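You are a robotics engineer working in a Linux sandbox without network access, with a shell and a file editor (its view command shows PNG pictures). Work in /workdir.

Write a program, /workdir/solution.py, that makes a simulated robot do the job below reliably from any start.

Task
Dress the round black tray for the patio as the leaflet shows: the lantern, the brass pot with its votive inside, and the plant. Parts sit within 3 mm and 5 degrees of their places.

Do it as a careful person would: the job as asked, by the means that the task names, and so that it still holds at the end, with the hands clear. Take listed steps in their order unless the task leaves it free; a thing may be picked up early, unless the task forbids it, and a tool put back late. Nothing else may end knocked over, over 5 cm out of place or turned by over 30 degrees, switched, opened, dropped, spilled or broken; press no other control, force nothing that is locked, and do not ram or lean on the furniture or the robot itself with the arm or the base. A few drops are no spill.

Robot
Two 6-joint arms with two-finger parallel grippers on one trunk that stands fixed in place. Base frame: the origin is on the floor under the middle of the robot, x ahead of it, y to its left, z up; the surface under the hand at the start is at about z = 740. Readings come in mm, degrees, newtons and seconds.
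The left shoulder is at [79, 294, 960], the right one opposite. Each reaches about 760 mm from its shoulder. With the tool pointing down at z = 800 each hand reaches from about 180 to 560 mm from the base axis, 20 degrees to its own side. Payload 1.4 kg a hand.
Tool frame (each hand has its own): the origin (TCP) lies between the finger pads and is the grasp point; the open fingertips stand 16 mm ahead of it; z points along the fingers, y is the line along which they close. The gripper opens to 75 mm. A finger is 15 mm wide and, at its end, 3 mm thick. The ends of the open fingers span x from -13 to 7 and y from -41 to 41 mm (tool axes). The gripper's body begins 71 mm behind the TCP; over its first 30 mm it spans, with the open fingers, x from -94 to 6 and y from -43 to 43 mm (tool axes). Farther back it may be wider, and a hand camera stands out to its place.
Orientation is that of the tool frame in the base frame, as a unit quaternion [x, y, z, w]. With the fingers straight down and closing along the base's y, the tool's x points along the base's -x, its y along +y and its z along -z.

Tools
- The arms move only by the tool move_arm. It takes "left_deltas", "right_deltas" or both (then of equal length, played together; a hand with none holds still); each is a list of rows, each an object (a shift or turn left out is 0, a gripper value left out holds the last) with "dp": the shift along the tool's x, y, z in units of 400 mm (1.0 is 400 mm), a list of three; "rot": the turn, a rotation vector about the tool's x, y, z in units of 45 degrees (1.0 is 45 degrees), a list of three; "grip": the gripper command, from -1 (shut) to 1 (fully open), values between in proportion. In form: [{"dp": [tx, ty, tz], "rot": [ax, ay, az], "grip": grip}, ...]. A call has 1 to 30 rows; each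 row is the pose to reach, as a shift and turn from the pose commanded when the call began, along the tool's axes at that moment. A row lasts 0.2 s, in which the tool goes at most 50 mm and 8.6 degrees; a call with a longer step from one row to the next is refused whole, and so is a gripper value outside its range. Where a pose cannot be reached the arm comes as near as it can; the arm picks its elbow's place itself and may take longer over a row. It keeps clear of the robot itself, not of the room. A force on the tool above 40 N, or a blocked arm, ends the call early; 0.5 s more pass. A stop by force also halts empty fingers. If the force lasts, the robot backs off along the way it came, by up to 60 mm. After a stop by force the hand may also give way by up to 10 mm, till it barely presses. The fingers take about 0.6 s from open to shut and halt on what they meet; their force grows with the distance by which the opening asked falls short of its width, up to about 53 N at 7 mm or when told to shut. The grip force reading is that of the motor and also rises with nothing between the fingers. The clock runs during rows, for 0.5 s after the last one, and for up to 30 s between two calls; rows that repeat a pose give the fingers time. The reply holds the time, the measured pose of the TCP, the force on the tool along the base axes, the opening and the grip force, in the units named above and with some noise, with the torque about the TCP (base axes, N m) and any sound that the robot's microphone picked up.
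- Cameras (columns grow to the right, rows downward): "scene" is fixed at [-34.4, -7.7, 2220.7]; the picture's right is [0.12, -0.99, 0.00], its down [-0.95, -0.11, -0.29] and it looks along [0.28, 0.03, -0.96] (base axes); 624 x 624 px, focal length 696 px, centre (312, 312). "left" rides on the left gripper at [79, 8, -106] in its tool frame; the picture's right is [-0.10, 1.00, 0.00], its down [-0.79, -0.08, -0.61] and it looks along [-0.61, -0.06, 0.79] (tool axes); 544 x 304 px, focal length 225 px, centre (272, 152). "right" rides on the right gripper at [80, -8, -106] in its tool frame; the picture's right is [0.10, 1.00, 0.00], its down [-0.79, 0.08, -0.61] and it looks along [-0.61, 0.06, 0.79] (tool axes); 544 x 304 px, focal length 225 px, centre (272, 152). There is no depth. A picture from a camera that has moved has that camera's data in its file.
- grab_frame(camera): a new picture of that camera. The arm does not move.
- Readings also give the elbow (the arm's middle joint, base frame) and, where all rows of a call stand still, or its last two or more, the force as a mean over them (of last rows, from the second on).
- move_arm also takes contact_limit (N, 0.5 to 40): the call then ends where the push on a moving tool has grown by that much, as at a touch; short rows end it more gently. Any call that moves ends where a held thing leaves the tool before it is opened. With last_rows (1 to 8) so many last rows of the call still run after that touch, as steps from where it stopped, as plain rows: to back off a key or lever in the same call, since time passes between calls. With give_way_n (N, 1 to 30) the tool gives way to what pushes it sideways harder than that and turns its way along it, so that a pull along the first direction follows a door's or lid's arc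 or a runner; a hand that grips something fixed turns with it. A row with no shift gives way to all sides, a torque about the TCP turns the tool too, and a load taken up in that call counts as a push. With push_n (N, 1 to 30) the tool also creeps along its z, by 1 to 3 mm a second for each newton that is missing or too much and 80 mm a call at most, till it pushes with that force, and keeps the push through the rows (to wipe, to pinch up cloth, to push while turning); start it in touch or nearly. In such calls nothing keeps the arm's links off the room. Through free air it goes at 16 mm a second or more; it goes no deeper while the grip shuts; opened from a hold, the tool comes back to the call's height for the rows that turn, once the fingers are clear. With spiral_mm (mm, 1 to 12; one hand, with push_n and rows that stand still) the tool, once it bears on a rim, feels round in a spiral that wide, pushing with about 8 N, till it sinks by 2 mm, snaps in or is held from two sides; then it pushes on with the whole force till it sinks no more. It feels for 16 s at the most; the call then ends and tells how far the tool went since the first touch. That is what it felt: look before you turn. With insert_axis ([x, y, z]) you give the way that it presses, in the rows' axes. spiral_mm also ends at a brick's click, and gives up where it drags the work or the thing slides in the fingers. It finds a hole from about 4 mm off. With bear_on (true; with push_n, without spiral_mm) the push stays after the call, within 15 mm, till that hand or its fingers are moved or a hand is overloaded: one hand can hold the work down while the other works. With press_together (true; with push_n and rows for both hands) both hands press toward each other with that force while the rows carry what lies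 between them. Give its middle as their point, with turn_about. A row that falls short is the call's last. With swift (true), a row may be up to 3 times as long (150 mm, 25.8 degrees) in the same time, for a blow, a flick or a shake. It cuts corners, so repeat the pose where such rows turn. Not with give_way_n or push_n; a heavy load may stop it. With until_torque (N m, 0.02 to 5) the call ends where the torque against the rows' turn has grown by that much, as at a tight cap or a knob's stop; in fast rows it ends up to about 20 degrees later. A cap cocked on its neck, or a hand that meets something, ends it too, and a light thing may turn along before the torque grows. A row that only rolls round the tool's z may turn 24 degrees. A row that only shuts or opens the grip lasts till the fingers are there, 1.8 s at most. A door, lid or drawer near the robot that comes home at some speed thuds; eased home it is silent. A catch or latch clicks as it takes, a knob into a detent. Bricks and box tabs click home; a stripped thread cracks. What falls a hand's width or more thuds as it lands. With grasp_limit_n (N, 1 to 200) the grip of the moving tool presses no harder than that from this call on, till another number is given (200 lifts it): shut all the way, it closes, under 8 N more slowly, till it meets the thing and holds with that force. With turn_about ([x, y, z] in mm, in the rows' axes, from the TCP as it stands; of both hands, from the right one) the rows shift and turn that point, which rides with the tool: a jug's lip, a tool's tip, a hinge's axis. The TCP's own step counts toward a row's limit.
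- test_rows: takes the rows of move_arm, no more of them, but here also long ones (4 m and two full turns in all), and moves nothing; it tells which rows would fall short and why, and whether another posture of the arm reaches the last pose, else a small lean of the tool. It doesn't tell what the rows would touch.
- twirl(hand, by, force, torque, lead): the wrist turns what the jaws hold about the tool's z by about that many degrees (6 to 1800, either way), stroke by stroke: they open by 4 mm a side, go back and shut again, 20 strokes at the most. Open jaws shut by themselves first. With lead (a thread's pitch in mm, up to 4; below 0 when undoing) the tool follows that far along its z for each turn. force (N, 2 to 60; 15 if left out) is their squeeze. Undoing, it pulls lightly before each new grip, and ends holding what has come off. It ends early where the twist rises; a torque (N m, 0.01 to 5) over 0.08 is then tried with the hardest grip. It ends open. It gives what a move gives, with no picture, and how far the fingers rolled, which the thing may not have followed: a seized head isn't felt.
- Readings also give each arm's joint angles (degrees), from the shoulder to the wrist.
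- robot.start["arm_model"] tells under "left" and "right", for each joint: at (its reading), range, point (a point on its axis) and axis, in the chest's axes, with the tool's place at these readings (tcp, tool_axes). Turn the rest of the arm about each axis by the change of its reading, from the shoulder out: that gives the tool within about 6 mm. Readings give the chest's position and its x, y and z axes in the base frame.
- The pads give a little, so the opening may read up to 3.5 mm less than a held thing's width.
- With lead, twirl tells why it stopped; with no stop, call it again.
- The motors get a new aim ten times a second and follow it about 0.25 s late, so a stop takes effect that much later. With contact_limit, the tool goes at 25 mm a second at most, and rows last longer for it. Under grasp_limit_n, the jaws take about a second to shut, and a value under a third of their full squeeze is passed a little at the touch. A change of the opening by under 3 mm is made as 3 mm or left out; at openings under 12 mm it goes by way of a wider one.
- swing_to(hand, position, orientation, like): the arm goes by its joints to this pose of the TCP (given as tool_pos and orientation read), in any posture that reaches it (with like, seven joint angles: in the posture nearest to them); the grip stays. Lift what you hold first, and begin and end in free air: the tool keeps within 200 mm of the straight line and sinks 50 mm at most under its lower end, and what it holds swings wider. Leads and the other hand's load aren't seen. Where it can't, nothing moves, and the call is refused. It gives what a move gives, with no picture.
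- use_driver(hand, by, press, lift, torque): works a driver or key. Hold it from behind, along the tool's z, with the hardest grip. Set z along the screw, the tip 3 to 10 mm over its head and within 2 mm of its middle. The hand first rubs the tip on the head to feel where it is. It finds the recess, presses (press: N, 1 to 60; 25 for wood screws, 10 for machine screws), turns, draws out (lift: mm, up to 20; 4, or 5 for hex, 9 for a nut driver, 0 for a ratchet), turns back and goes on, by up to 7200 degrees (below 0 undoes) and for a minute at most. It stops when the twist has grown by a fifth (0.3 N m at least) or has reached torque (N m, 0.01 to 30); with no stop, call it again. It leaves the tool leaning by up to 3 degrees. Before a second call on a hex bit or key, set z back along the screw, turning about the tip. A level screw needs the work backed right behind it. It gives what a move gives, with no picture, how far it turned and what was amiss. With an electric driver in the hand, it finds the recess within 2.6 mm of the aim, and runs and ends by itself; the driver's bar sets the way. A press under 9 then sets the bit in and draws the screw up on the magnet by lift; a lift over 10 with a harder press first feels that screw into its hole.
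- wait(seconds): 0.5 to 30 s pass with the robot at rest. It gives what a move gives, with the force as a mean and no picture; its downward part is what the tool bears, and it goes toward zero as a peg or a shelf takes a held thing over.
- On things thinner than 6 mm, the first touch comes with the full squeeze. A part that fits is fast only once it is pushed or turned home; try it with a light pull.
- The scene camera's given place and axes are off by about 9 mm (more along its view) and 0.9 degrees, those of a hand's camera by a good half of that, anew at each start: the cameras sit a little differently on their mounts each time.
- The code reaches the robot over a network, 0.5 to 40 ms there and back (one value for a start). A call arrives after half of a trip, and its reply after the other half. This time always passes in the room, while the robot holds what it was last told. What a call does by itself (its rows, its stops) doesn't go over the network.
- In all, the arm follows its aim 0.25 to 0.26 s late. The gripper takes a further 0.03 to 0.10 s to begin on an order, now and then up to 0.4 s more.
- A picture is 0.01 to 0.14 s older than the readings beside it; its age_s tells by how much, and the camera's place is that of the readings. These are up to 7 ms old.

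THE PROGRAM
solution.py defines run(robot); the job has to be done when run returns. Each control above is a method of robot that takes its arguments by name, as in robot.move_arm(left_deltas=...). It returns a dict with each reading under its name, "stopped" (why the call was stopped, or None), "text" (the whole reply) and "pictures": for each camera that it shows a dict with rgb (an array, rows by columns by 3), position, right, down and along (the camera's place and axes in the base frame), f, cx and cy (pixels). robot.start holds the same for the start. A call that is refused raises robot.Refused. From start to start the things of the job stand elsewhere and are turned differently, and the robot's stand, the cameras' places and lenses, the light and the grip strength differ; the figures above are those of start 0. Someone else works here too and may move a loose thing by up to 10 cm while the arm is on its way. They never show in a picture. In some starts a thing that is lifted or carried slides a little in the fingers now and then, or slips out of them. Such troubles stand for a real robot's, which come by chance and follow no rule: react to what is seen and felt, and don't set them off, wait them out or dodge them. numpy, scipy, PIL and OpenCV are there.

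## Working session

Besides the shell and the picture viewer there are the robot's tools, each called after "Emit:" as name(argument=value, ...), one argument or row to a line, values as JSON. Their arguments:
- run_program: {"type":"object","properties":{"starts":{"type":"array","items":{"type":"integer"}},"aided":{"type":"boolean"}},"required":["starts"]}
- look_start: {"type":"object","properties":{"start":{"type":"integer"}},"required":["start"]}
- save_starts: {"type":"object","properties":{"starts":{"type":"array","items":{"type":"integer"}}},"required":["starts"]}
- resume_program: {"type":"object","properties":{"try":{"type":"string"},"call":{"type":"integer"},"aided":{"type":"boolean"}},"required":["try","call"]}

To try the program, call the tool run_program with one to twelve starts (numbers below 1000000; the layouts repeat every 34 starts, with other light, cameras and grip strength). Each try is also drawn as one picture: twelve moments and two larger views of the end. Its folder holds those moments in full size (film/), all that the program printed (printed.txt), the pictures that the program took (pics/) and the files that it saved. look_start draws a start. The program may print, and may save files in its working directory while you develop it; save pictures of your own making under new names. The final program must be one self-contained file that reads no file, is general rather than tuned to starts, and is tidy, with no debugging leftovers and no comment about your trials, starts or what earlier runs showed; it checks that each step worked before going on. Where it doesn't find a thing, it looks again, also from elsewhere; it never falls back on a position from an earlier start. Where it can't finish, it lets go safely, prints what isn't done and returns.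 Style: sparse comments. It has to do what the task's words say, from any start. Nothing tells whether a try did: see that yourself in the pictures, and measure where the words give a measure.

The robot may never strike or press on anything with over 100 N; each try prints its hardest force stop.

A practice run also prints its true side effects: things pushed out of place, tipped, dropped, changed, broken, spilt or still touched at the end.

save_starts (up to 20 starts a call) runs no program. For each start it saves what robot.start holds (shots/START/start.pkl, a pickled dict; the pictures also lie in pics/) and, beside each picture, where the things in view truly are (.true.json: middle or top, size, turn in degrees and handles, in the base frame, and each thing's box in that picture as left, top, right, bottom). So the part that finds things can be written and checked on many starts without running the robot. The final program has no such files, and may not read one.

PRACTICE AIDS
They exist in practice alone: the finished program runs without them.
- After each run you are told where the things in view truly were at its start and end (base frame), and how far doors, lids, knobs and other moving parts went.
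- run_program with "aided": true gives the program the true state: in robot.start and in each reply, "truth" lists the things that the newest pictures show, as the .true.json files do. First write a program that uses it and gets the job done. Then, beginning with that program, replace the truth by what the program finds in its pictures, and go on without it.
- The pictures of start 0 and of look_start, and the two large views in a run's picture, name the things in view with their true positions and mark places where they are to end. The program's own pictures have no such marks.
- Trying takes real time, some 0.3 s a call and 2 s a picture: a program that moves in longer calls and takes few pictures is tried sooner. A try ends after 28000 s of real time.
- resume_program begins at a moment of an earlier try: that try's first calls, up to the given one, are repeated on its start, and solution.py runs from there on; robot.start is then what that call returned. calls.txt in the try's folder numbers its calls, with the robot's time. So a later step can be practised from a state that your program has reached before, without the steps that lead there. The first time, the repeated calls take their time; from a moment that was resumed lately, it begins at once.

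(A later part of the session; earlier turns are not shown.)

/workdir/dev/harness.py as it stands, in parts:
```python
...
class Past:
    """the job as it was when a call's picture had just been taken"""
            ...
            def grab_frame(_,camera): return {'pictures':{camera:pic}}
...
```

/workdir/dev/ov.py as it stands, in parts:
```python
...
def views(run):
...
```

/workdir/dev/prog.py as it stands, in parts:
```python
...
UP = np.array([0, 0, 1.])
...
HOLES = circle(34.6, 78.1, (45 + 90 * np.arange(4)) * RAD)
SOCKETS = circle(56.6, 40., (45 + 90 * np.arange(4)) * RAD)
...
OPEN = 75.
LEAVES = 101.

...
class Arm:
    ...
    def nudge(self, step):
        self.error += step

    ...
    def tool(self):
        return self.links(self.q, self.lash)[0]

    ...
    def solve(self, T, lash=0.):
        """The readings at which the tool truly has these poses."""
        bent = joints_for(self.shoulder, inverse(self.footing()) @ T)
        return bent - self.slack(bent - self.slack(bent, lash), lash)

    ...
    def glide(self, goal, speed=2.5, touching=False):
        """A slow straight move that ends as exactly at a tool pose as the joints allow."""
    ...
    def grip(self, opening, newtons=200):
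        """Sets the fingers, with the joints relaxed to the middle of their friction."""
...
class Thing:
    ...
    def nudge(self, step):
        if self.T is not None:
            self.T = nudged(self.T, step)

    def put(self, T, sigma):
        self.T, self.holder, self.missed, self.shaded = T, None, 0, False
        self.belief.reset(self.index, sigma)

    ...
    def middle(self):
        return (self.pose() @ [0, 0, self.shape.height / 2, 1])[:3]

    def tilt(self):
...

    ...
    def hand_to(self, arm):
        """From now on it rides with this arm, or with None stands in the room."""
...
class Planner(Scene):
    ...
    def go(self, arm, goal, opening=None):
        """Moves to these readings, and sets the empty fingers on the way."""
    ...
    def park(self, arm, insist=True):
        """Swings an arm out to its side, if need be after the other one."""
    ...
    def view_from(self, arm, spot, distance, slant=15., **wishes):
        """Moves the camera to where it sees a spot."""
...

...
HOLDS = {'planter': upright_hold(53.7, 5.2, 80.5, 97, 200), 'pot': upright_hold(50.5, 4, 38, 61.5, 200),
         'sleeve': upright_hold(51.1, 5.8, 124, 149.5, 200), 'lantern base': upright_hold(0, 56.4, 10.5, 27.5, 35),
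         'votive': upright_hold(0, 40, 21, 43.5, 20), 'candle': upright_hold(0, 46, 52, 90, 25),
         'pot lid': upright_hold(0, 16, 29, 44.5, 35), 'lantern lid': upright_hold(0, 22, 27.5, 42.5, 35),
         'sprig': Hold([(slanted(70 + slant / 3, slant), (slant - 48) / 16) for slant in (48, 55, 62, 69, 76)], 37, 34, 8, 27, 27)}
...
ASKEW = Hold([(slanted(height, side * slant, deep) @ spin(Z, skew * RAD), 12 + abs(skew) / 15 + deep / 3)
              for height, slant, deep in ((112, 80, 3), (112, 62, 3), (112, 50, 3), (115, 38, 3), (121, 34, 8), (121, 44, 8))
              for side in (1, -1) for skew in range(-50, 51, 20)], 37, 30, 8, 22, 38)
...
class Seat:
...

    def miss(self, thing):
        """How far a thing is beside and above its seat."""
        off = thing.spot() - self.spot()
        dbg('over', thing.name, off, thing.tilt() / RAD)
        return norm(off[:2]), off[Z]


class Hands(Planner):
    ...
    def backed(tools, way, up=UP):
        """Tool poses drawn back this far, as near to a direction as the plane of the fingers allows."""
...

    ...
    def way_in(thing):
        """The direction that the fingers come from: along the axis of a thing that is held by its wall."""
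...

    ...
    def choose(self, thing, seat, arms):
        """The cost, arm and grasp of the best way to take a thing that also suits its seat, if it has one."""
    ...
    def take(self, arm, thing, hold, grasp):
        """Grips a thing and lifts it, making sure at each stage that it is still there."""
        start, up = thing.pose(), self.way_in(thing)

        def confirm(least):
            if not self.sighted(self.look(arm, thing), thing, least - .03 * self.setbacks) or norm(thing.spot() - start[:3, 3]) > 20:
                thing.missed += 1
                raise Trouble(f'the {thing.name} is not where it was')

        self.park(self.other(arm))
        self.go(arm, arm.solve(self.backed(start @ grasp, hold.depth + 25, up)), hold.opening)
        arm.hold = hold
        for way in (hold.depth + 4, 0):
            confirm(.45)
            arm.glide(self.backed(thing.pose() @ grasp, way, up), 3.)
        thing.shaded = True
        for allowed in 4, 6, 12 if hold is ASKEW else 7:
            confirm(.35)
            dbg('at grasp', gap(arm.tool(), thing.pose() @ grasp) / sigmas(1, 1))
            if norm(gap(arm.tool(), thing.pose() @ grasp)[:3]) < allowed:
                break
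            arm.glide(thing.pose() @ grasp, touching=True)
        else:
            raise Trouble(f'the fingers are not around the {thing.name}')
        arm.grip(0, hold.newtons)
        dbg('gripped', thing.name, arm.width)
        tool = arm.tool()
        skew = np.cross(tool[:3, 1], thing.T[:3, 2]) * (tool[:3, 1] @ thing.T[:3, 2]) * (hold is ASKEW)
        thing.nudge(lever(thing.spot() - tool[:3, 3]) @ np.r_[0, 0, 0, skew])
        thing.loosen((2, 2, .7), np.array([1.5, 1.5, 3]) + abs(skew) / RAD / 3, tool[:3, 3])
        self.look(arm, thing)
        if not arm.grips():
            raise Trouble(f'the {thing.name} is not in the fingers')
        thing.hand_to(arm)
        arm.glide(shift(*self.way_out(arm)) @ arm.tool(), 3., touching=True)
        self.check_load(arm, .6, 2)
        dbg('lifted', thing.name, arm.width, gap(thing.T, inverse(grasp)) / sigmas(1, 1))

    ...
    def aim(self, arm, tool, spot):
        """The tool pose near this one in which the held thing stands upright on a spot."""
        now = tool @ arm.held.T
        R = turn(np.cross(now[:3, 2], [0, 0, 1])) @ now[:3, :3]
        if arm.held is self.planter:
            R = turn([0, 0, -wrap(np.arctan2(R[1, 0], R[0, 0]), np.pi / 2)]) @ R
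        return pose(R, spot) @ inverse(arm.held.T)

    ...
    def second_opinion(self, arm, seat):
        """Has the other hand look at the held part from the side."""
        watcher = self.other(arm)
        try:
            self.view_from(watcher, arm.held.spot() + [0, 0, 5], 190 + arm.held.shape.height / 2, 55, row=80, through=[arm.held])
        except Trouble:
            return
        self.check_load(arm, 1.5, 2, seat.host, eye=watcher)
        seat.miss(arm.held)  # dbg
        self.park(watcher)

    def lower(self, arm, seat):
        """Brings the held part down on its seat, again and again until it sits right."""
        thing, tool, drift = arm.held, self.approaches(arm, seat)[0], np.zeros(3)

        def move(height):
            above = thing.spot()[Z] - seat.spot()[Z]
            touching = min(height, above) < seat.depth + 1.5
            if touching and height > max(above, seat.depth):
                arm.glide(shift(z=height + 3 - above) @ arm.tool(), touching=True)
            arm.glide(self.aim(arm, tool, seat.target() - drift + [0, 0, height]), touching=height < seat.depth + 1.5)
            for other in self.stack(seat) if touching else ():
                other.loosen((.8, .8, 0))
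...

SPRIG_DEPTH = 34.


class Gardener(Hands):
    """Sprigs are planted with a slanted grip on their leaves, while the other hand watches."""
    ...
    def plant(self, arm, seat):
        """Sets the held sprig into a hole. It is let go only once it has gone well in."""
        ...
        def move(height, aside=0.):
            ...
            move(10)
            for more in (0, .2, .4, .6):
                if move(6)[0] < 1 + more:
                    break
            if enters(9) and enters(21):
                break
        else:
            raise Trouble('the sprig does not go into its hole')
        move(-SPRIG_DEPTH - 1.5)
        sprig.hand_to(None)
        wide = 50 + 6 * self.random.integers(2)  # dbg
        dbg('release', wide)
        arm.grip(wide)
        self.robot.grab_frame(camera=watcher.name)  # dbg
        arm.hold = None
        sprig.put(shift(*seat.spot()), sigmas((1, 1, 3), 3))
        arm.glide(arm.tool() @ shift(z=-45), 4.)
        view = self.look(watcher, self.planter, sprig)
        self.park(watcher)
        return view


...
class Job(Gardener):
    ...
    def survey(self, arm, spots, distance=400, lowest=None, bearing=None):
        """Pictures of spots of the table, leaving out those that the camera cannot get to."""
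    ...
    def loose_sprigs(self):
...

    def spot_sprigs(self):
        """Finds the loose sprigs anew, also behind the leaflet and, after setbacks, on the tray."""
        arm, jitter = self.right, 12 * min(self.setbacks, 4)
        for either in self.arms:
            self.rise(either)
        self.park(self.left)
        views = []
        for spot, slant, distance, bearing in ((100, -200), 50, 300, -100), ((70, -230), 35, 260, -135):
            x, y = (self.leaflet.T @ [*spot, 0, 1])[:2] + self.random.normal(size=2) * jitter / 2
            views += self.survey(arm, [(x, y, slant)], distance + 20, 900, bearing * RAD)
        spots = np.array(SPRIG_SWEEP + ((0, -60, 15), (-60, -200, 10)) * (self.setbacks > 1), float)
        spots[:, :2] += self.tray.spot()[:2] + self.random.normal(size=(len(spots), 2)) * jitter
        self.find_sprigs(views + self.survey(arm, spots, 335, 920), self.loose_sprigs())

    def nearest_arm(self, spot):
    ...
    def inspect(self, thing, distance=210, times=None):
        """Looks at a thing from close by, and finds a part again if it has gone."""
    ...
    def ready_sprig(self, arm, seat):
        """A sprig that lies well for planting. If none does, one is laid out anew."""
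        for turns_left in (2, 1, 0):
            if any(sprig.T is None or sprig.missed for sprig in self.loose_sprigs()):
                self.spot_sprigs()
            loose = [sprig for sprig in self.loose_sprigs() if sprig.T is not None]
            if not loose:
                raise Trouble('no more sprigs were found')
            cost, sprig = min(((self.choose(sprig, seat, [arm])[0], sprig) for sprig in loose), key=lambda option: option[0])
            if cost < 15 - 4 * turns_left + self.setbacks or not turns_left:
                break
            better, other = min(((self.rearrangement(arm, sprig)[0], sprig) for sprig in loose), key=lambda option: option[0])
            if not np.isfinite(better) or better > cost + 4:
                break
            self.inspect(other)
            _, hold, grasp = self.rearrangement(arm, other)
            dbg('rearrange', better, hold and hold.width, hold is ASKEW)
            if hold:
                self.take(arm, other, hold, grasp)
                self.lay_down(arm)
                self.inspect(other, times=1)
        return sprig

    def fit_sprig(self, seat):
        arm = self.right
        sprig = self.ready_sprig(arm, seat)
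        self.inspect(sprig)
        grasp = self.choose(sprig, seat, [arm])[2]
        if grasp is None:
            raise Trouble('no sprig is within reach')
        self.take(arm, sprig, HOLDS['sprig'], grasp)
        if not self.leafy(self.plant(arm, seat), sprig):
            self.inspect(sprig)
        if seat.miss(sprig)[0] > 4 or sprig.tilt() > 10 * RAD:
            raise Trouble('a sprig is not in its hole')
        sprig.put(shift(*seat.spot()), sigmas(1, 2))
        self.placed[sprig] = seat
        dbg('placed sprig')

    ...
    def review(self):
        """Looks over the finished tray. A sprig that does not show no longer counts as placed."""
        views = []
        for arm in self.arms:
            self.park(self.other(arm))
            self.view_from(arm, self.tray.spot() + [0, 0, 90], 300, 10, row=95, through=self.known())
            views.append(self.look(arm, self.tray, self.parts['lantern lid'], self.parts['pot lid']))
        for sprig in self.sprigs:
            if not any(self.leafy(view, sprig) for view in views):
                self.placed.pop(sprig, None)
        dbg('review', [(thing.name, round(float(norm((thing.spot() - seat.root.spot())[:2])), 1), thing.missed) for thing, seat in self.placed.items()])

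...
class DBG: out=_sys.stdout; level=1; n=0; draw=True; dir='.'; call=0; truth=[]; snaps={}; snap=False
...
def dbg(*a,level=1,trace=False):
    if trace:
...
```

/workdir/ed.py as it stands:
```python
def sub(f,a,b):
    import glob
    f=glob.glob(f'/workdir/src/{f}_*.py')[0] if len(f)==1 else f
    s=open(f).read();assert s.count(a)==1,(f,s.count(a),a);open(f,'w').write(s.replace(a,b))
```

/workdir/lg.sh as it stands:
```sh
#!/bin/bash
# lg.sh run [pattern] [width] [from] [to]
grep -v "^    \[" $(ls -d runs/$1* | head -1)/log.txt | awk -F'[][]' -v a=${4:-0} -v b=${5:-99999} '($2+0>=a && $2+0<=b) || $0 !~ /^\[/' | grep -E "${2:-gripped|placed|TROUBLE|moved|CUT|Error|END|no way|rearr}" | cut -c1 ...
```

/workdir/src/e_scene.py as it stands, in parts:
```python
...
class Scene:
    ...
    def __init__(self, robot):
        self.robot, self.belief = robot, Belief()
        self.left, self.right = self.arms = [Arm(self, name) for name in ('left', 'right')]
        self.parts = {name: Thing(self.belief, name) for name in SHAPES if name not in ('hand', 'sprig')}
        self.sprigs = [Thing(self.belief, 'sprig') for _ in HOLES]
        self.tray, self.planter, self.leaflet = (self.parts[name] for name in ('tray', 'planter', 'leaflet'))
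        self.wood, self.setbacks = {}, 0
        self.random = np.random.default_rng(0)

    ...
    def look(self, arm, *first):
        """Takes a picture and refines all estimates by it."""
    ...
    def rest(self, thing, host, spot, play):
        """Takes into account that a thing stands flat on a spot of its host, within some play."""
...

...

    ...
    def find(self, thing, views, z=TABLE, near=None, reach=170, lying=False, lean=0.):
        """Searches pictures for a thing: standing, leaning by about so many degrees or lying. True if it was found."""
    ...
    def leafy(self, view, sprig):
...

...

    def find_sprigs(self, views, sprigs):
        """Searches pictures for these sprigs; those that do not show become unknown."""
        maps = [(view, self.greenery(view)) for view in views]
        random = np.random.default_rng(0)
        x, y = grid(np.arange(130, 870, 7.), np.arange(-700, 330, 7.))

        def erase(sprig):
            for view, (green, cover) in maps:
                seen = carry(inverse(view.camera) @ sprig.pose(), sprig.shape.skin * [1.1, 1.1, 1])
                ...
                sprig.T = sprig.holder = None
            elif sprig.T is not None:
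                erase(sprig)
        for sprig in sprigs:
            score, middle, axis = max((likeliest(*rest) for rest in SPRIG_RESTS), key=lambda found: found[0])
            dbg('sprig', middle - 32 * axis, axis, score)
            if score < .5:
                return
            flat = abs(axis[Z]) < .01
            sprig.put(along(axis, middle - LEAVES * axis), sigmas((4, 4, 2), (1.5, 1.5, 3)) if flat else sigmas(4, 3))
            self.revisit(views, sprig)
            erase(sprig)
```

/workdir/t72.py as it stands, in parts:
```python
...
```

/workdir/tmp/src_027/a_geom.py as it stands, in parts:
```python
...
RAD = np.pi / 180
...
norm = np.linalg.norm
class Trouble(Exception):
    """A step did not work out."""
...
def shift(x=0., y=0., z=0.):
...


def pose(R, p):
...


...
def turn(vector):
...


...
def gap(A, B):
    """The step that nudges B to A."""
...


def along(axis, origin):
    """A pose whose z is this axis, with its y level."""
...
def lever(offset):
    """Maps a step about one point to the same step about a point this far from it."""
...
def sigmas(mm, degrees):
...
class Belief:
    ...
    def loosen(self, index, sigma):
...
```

```bash
cd /workdir && for a in "027_start130 378 392" "027_start131 463 471" "026_start127 800 812"; do set -- $a; ./lg.sh $1 "sprig true|moved" 200 $2 $3 | sed -E 's/planter true \[[^]]*\] t[0-9]+ y[-0-9]+ //' ; done; python t72.py 027_start130:382 027_start130:389 027_start131:467 | grep along
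```

```text
[379]      | err [ 8.4 -2.4 -0.8] t0.1 | sprig true [404 -18 925] t0 y76 err [10.6  0.4  1.7] t4.3
[382]      | err [ 8.4 -2.4 -0.8] t0.1 | sprig true [402 -17 924] t0 y76 err [ 9.8 -3.2  7.8] t0.5
[385] moved sprig 0.79 1.0 [ 6.55 -6.12  5.18  0.29  0.18  0.09]
[385]      | err [ 8.4 -2.4 -0.8] t0.1 | sprig true [402 -17 923] t1 y76 err [ 9.7 -3.2 -2.3] t0.8
[387]      | err [ 8.4 -2.4 -0.8] t0.1 | sprig true [401 -17 922] t1 y76 err [10.1 -3.3 -0.4] t1.1
[389]      | err [ 8.4 -2.4 -0.8] t0.1 | sprig true [404 -16 912] t1 y76 err [ 6.8 -1.6 -2.9] t0.5
[391]      | err [ 8.4 -2.4 -0.8] t0.1 | sprig true [397 -20 907] t1 y76 err [ 7.4 -2.1 -3.8] t0.3
[463]      | err [ 9.3  1.2 -0.8] t0.1 | sprig true [ 358 -126  923] t0 y162 err [13.2  3.7  0.2] t1.7
[465] moved sprig 0.06 1.0 [-5.63 -4.64  0.99  0.5  -0.55 -2.31]
[465]      | err [ 9.3  1.2 -0.8] t0.1 | sprig true [ 357 -126  923] t0 y162 err [11.4 -0.  -1.8] t0.9
[467]      | err [ 9.3  1.2 -0.8] t0.1 | sprig true [ 361 -124  909] t1 y162 err [ 8.2  2.3 -0.5] t1.1
[469]      | err [ 9.3  1.2 -0.8] t0.1 | sprig true [ 356 -119  903] t1 y162 err [ 8.2  2.1 -1. ] t0.7
[471]      | err [ 9.3  1.2 -0.8] t0.1 | sprig true [ 352 -119  898] t1 y163 err [ 8.7  2.4 -0.7] t0.6
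[802]      | sprig true [ 601 -423  762] t90 y-64 err [14.9 -2.1 -0.8] t90.0
[804]      | sprig true [ 601 -423  762] t90 y-64 err [14.3 -1.5 -0.9] t90.1
[806]      | sprig true [ 601 -423  762] t90 y-64 err [13.6 -0.9 -0.7] t90.0
[808] moved sprig 0.58 1.0 [  1.37  -8.07 -11.52   0.08   0.09  -0.04]
[808]      | sprig true [ 601 -423  762] t90 y-64 err [ 1.2 -6.6 -0.8] t90.0
[810] moved leaflet 0.5 1.0 [-0.    1.13 -0.79  0.78  0.44  0.79]
[810]      | sprig true [ 601 -423  762] t90 y-64 err [ 1.7 -6.2 -0.8] t90.0
[812]      | sprig true [ 601 -423  762] t90 y-64 err [ 1.8 -6.2 -0.8] t90.0
[0] moved along -8 36 0.75 34 0.94 [-5.68 -1.87  5.51 -0.05  0.08 -0.06]
[0] moved along 8 32 0.78 32 0.97 [-3.16  2.92 -2.93  0.01  0.1  -0.1 ]
[0] moved along 8 32 0.75 32 0.97 [-1.01  2.56 -2.46  0.32  0.49 -0.18]
```

View /workdir/tmp/m.png

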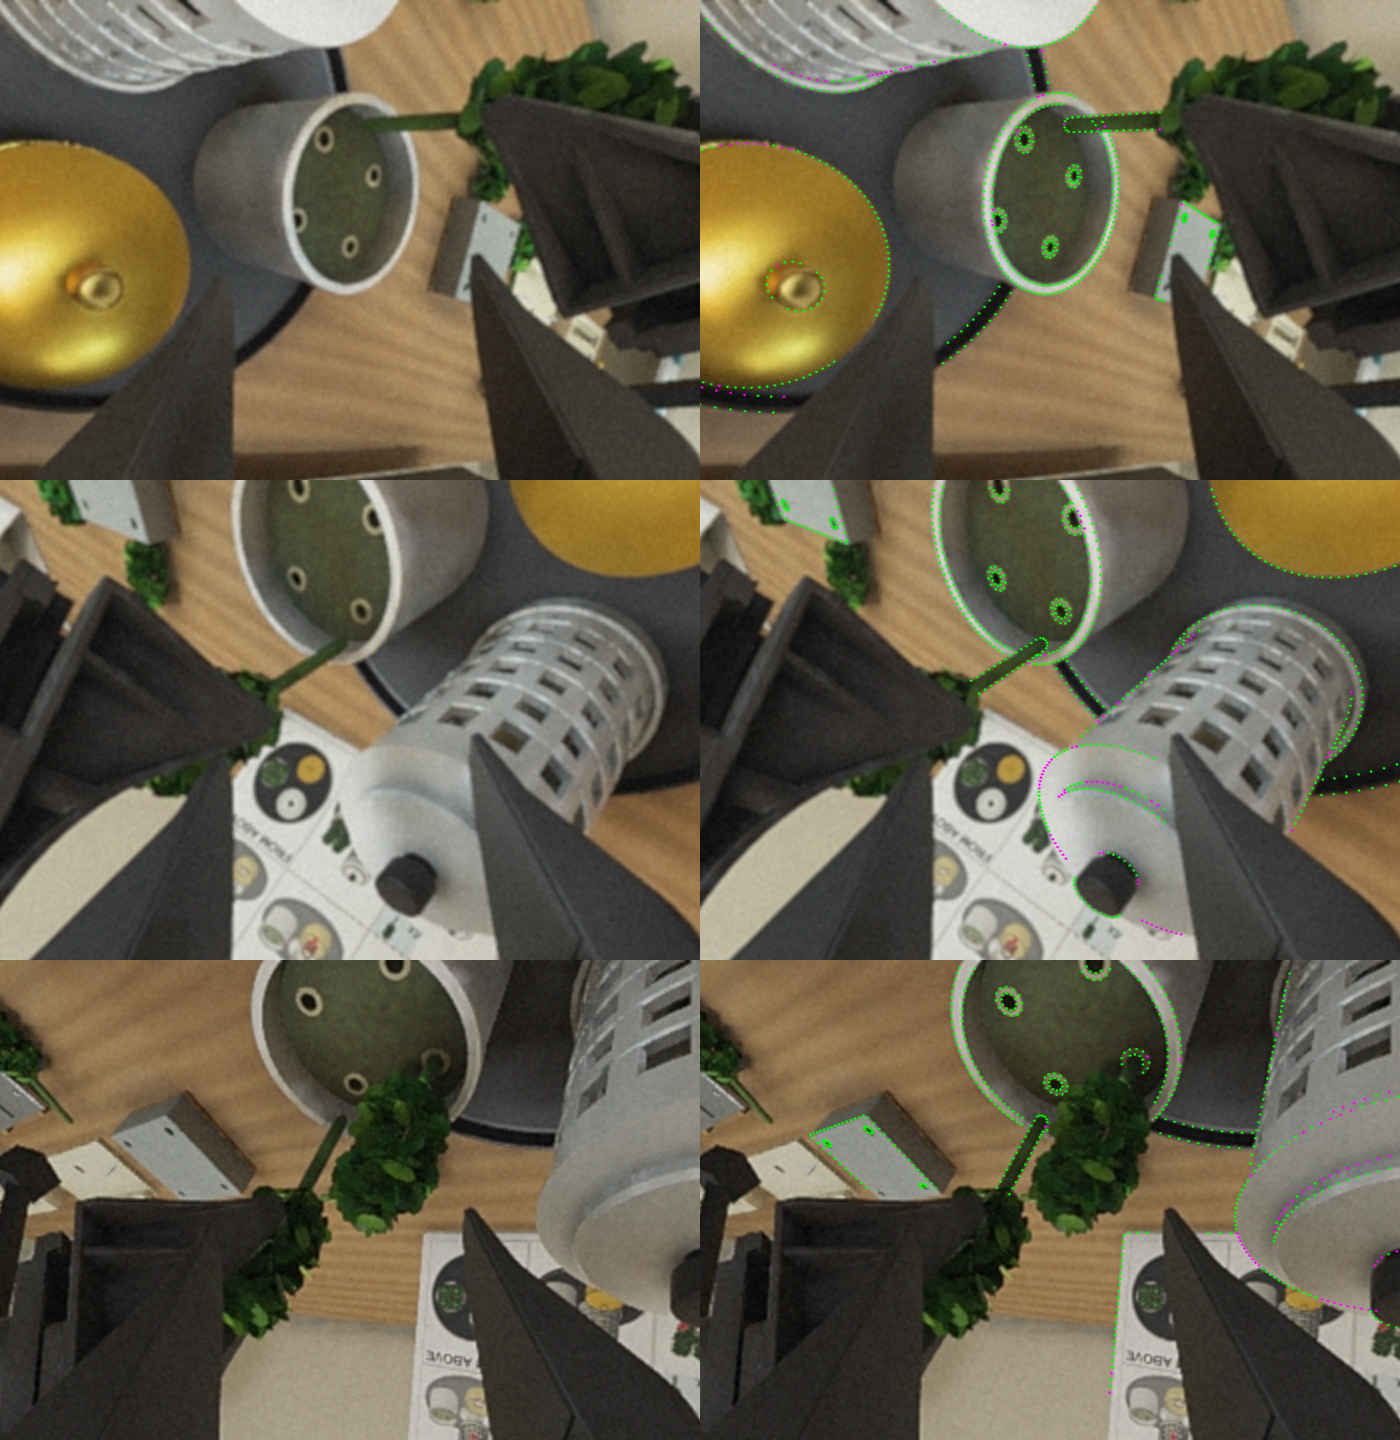

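```bash
cd /workdir && python - <<'E'
from ed import sub
sub('b','LEAVES = 101.','LEAVES, SPRIG_DEPTH = 101., 34.')
sub('h','''SPRIG_DEPTH = 34.


class''','''class''')
sub('h','''        move(-SPRIG_DEPTH - 1.5)
        sprig.hand_to(None)
        wide = 50 + 6 * self.random.integers(2)  # dbg
        dbg('release', wide)
        arm.grip(wide)
        self.robot.grab_frame(camera=watcher.name)  # dbg
        arm.hold = None
        sprig.put(shift(*seat.spot()), sigmas((1, 1, 3), 3))
''','''        move(-SPRIG_DEPTH - .5)
        sprig.hand_to(None)
        dbg('release', 50)
        arm.grip(arm.hold.width + 13)
        arm.hold = None
        self.socket(sprig, seat.spot())
''')
sub('h','''        self.park(watcher)
        return view''','''        self.park(watcher)
        return view

    def shows_planted(self, sprig, views):
        """Whether a sprig shows in its hole: in these pictures, or else in closer ones."""
        if any(self.leafy(view, sprig) for view in views):
            return True
        self.park(self.left)
        for slant in 5, 25, 40:
            self.view_from(self.right, sprig.spot() + [0, 0, LEAVES], 210, slant, through=self.sprigs)
            if self.leafy(self.look(self.right, self.planter), sprig):
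                return True
        return False''')
sub('e','''    def find_sprigs(self, views, sprigs):''','''    def socket(self, sprig, near):
        """Takes a sprig to stand in the hole of the block or the planter that is close to this point. False if there is none."""
        for host, holes in (self.block, SOCKETS), (self.planter, HOLES):
            for foot in holes - [0, 0, SPRIG_DEPTH] if host.T is not None else ():
                def spot():
                    return (host.pose() @ np.r_[foot, 1])[:3]

                if norm((spot() - near)[:2]) < 22:
                    sprig.put(shift(*spot()), sigmas(8, 3))
                    self.rest(sprig, host, spot, .7)
                    sprig.loosen(0, 2)
                    return True
        return False

    def find_sprigs(self, views, sprigs):''')
sub('e','''            flat = abs(axis[Z]) < .01
            sprig.put(along(axis, middle - LEAVES * axis), sigmas((4, 4, 2), (1.5, 1.5, 3)) if flat else sigmas(4, 3))
''','''            if axis[Z] < .9 or not self.socket(sprig, middle):
                sprig.put(along(axis, middle - LEAVES * axis), sigmas((4, 4, 2), (1.5, 1.5, 3)) if abs(axis[Z]) < .01 else sigmas(4, 3))
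''')
sub('e',"self.tray, self.planter, self.leaflet = (self.parts[name] for name in ('tray', 'planter', 'leaflet'))",
 "self.tray, self.planter, self.leaflet, self.block = (self.parts[name] for name in ('tray', 'planter', 'leaflet', 'block'))")
sub('i','''        self.find_sprigs(views + self.survey(arm, spots, 335, 920), self.loose_sprigs())
''','''        views += self.survey(arm, spots, 335, 920)
        if self.block.T is None or self.block.missed > 1:
            self.find(self.block, views)
        self.find_sprigs(views, self.loose_sprigs())
''')
sub('g','''        start, up = thing.pose(), self.way_in(thing)

        def confirm''','''        start, up = thing.pose(), self.way_in(thing)
        socketed = thing in self.sprigs and thing.tilt() < 8 * RAD

        def goal():
            return (upright(thing.pose()) if socketed else thing.pose()) @ grasp

        def confirm''')
sub('g','''        self.go(arm, arm.solve(self.backed(start @ grasp, hold.depth + 25, up)), hold.opening)''','''        self.go(arm, arm.solve(self.backed(goal(), hold.depth + 25, up)), hold.opening)''')
sub('g','''            arm.glide(self.backed(thing.pose() @ grasp, way, up), 3.)
        thing.shaded = True
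        for allowed in 4, 6, 12 if hold is ASKEW else 7:
            confirm(.35)
            dbg('at grasp', gap(arm.tool(), thing.pose() @ grasp) / sigmas(1, 1))
            if norm(gap(arm.tool(), thing.pose() @ grasp)[:3]) < allowed:
                break
            arm.glide(thing.pose() @ grasp, touching=True)
''','''            arm.glide(self.backed(goal(), way, up), 3.)
        thing.shaded = True
        for allowed in (1.5, 2.5, 3.5, 5) if socketed else (4, 6, 12 if hold is ASKEW else 7):
            confirm(.35)
            dbg('at grasp', gap(arm.tool(), goal()) / sigmas(1, 1))
            if norm(gap(arm.tool(), goal())[:3]) < allowed:
                break
            arm.glide(goal(), touching=True)
''')
sub('g','''(tool[:3, 1] @ thing.T[:3, 2]) * (hold is ASKEW)
        thing.nudge(lever(thing.spot() - tool[:3, 3]) @ np.r_[0, 0, 0, skew])
''','''(tool[:3, 1] @ thing.T[:3, 2]) * (hold is ASKEW or socketed)
        thing.nudge(lever((thing.spot() - tool[:3, 3]) * (not socketed)) @ np.r_[0, 0, 0, skew])
''')
sub('g','''        now = tool @ arm.held.T
        R = turn(np.cross(now[:3, 2], [0, 0, 1])) @ now[:3, :3]
''','''        R = upright(tool @ arm.held.T)[:3, :3]
''')
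sub('g','''    def miss(self, thing):''','''    def holds(self, sprig):
        return sprig.T is not None and norm(sprig.spot() - self.spot()) < 6 and sprig.tilt() < 10 * RAD

    def miss(self, thing):''')
sub('i','''        """A sprig that lies well for planting. If none does, one is laid out anew."""''','''        """A sprig that lies well for planting. If none does, one is laid out anew.

        Those that stand in the block come last: pulling at them may jolt others off it.
        """''')
sub('i','''                raise Trouble('no more sprigs were found')
''','''                raise Trouble('no more sprigs were found')
            for sprig in filter(seat.holds, loose):
                return sprig
            loose = [sprig for sprig in loose if sprig.tilt() > 8 * RAD or self.setbacks > 3] or loose
''')
sub('i','''        arm = self.right
        sprig = self.ready_sprig(arm, seat)
        self.inspect(sprig)
        grasp = self.choose(sprig, seat, [arm])[2]
        if grasp is None:
            raise Trouble('no sprig is within reach')
        self.take(arm, sprig, HOLDS['sprig'], grasp)
        if not self.leafy(self.plant(arm, seat), sprig):
            self.inspect(sprig)
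        if seat.miss(sprig)[0] > 4 or sprig.tilt() > 10 * RAD:
            raise Trouble('a sprig is not in its hole')
        sprig.put(shift(*seat.spot()), sigmas(1, 2))
''','''        arm, views = self.right, []
        sprig = self.ready_sprig(arm, seat)
        if not seat.holds(sprig):
            self.inspect(sprig)
            grasp = self.choose(sprig, seat, [arm])[2]
            if grasp is None:
                raise Trouble('no sprig is within reach')
            self.take(arm, sprig, HOLDS['sprig'], grasp)
            views.append(self.plant(arm, seat))
        if not (self.shows_planted(sprig, views) and seat.holds(sprig)):
            sprig.missed = 1
            raise Trouble('a sprig is not in its hole')
        self.socket(sprig, seat.spot())
''')
sub('i','''            if not any(self.leafy(view, sprig) for view in views):
                self.placed.pop(sprig, None)
''','''            if sprig in self.placed and not self.shows_planted(sprig, views):
                del self.placed[sprig]
''')
E
grep -n "def along" -B2 -A8 src/a_geom.py; grep -n "def lever" -A8 src/a_geom.py; grep -n "def turn" -A6 src/a_geom.py; cat dev/resume.py dev/full.py; cat build.py
```

```text
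74-
75-
76:def along(axis, origin):
77-    """A pose whose z is this axis, with its y level."""
78-    return shift(*origin) @ spin(Z, np.arctan2(axis[Y], axis[X])) @ spin(Y, np.arccos(np.clip(axis[Z], -1, 1)))
79-
80-
81-def lever(offset):
82-    """Maps a step about one point to the same step about a point this far from it."""
83-    M = np.eye(6)
84-    M[:3, 3:] = np.cross(np.eye(3), offset).T
81:def lever(offset):
82-    """Maps a step about one point to the same step about a point this far from it."""
83-    M = np.eye(6)
84-    M[:3, 3:] = np.cross(np.eye(3), offset).T
85-    return M
86-
87-
88-def both(R):
89-    return block_diag(R[:3, :3], R[:3, :3])
60:def turn(vector):
61-    return Rotation.from_rotvec(vector).as_matrix()
62-
63-
64-def nudged(T, step):
65-    """T shifted and turned about its own origin, along its parent's axes."""
66-    step = np.asarray(step, float)
import sys; sys.path.insert(0,'/workdir/dev')
import prog as P, harness as H, numpy as np, pickle
def resumed(r,run,call):
    """the job of a past run, just after the picture of this call, now on the live robot"""
    job,arm,first=H.Past(run).at(call);P.DBG.call=call;P.DBG.snap=False
    job.look(arm,*first);job.robot=r;P.DBG.snap=True
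    return job
def rest_of(job,only=None):
    try:
        while to_do := [name for name in job.seats if job.parts[name] not in job.placed and (only is None or name in only)]:
            job.persist(job.fit_part,to_do[0])
    except P.Trouble as t: print('Stopped',t)
    job.finish()
import sys; sys.path.insert(0,'/workdir/dev')
import prog as P, harness as H
def run(robot):
    H.harness(robot,P,P.run)
import ast,glob,re,sys
def source(): return ''.join(open(f).read() for f in sorted(glob.glob('/workdir/src/*.py')))
def dev():
    s=source();open('/workdir/dev/prog.py','w').write(s+'\n\n'+open('/workdir/dev/hooks.py').read())
def clean():
    s=source();lines=s.split('\n');drop=set();put={}
    def isdbg(n): return isinstance(n,ast.Expr) and isinstance(n.value,ast.Call) and getattr(n.value.func,'id','').startswith('dbg') or lines[n.lineno-1].endswith('# dbg')
    for node in ast.walk(ast.parse(s)):
        for field in ('body','orelse','finalbody'):
            body=getattr(node,field,None)
            if isinstance(body,list) and body:
                bad=[n for n in body if isdbg(n)]
                for n in bad: drop|=set(range(n.lineno-1,n.end_lineno))
                if len(bad)==len(body): put[body[0].lineno-1]=' '*body[0].col_offset+'continue'
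                if isinstance(node,ast.ExceptHandler) and node.name and not any(isinstance(x,ast.Name) and x.id==node.name for n in body if n not in bad for x in ast.walk(n)):
                    put[node.lineno-1]=lines[node.lineno-1].replace(' as '+node.name,'')
    out='\n'.join(put.get(k,l) for k,l in enumerate(lines) if k not in drop or k in put)
    assert 'dbg' not in out,[l for l in out.split('\n') if 'dbg' in l]
    compile(out,'solution.py','exec')
    return out
if __name__=='__main__':
    dev();open('/workdir/dev/final.py','w').write(clean())
    if 'final' in sys.argv: open('/workdir/solution.py','w').write(clean())
    if 'dev' in sys.argv: open('/workdir/solution.py','w').write(open('/workdir/dev/full.py').read())
```

```bash
cd /workdir && python - <<'E'
from ed import sub
sub('a','''def lever(offset):''','''def upright(T):
    """A pose tipped about its origin until its z points up."""
    return pose(turn(np.cross(T[:3, 2], UP)) @ T[:3, :3], T[:3, 3])


def lever(offset):''')
E
python build.py dev; cat > t94.py <<'E'
import sys;sys.path.insert(0,'/workdir/dev')
import numpy as np,prog as P,harness as H
np.set_printoptions(precision=1,suppress=True,linewidth=170)
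P.DBG.draw=False;P.DBG.snap=False;P.DBG.out=open('/dev/null','w')
for run,calls in ('027_start129',(367,371,373,375)),('027_start132',(362,366,368)):
    p=H.Past(run)
    for c in calls:
        job,arm,first=p.at(c);job.block=job.parts['block'];s=first[0]
        ok=job.socket(s,s.pose()[:3]@[0,0,101,1]);v=job.look(arm,*first);tr=p.log[c][2]['truth']
        t=min((t for t in tr if 'sprig' in t['name']),key=lambda t:np.linalg.norm(s.middle()-t['centre']));b=[t for t in tr if 'block' in t['name']]
        print(run,c,ok,s.middle()-t['centre'],round(s.tilt()/P.RAD,1),t['tilt'],'block err',b and job.block.middle()-b[0]['centre'],v.fits.get(s) and (v.fits[s].count,round(v.fits[s].match,2)),job.leafy(v,s))
E
python t94.py; cat t77.py | head -50
```

```text
027_start129 367 True [ 5.3 -1.7 -1. ] 0.0 4 block err [ 7.2  0.4 -0.8] None True
027_start129 371 True [ 5.2 -1.7 -1. ] 0.0 4 block err [ 7.2  0.3 -0.8] None True
027_start129 373 True [ 5.2 -1.7 -1. ] 0.0 4 block err [ 7.2  0.3 -0.8] None True
027_start129 375 True [ 6.6 -0.9 -1. ] 1.8 4 block err [ 6.7  0.2 -0.8] (20, np.float64(0.9)) True
027_start132 362 True [-5.3  0.7 -1.1] 0.0 3 block err [-2.4 -0.1 -0.9] None True
027_start132 366 True [-5.4  0.3 -1.1] 0.1 3 block err [-2.4 -0.2 -0.9] (16, np.float64(0.88)) True
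027_start132 368 True [-5.   0.7 -1.1] 0.5 3 block err [-2.1  0.4 -0.9] (17, np.float64(1.0)) True
# whole job with the kinematic stand-in, from the true layouts
import sys,time,pickle
from t55 import *
import prog
L=pickle.load(open('tmp/layouts.pkl','rb'))
NAMES={'round tray':'tray','lantern base':'lantern base','battery candle':'candle','lattice sleeve':'sleeve','lantern lid':'lantern lid','brass pot':'pot','scented votive':'votive','pot lid':'pot lid','round planter':'planter','sprig block':'block'}
def make(k,rng,jit=0,placed=True):
    class R: start=pickle.load(open('shots/0/start.pkl','rb'))
    job=Job(R);v=L[k];g=np.array([9+rng.normal()*5,rng.normal()*3,0])
    for a in job.arms:
        a.q=PARKED*[a.side,1,1,1,1,1];a.error[ZERO]=rng.normal(size=6)*np.array([.8,.8,.8,2.5,1.5,1.5])*RAD
    for n,m in NAMES.items():
        if n in v: job.parts[m].T=shift(*(g+[*v[n]['centre'][:2],TABLE]))@spin(Z,v[n]['yaw']*RAD*(m!='tray'))
    f=v.get('tray leaflet') or dict(centre=np.array(v['round tray']['centre'])+[320,20,0],yaw=-90)
    job.leaflet.T=shift(*(g+[*f['centre'][:2],TABLE]))@spin(Z,(f['yaw']+90)*RAD)@shift(-96)
    for s,t in zip(job.sprigs,v['sprigs']):
        h=(t['yaw']-90)*RAD+rng.normal()*jit*RAD;ax=circle(np.sin(t['tilt']*RAD),np.cos(t['tilt']*RAD),np.array(h));s.T=along(ax,g+t['centre']-69*ax+[*rng.normal(size=2)*jit,0])
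    if placed:
        for n,s in job.seats.items(): job.parts[n].T=shift(*s.spot());job.placed[job.parts[n]]=s
    return fake(job)
if __name__=='__main__':
  rng=np.random.default_rng(int(sys.argv[1]))
  for k in map(int,sys.argv[2:]):
    job=make(k,rng);o=[];t0=time.time()
    def dbg(*a,level=1,trace=0):
        if a[0] in('TROUBLE','TROUBLE in recovery'): o.append(f'<{a[1]}>')
        if a[0]=='rearrange': o.append(f'r{a[1]:.1f}'+'A'*a[3])
        if a[0]=='placed sprig': o.append('OK')
    prog.dbg=dbg
    try:
        job.fit_sprigs();job.review()
        for a in job.arms: job.park(a)
    except Trouble as t: o.append('FAILED')
    print(k,round(time.time()-t0),job.calls,' '.join(o)[:300],flush=True)
```

```bash
cd /workdir && timeout 560 python t77.py 1 27 30 29 19 27 30 2>&1 | tail -12
```

```text
27 9 198 OK OK r1.8 OK OK
30 11 213 OK r2.0 OK r4.6 OK OK
29 9 195 OK OK r3.3 OK OK
19 10 218 OK r1.5 OK r1.6 OK OK
27 11 199 OK OK r1.8 OK OK
30 11 212 OK r2.0 OK r3.5 OK OK
```

```bash
cd /workdir && cp -r src tmp/src_028
cat solution.py
```

```text
import sys; sys.path.insert(0,'/workdir/dev')
import prog as P, harness as H
def run(robot):
    H.harness(robot,P,P.run)
```

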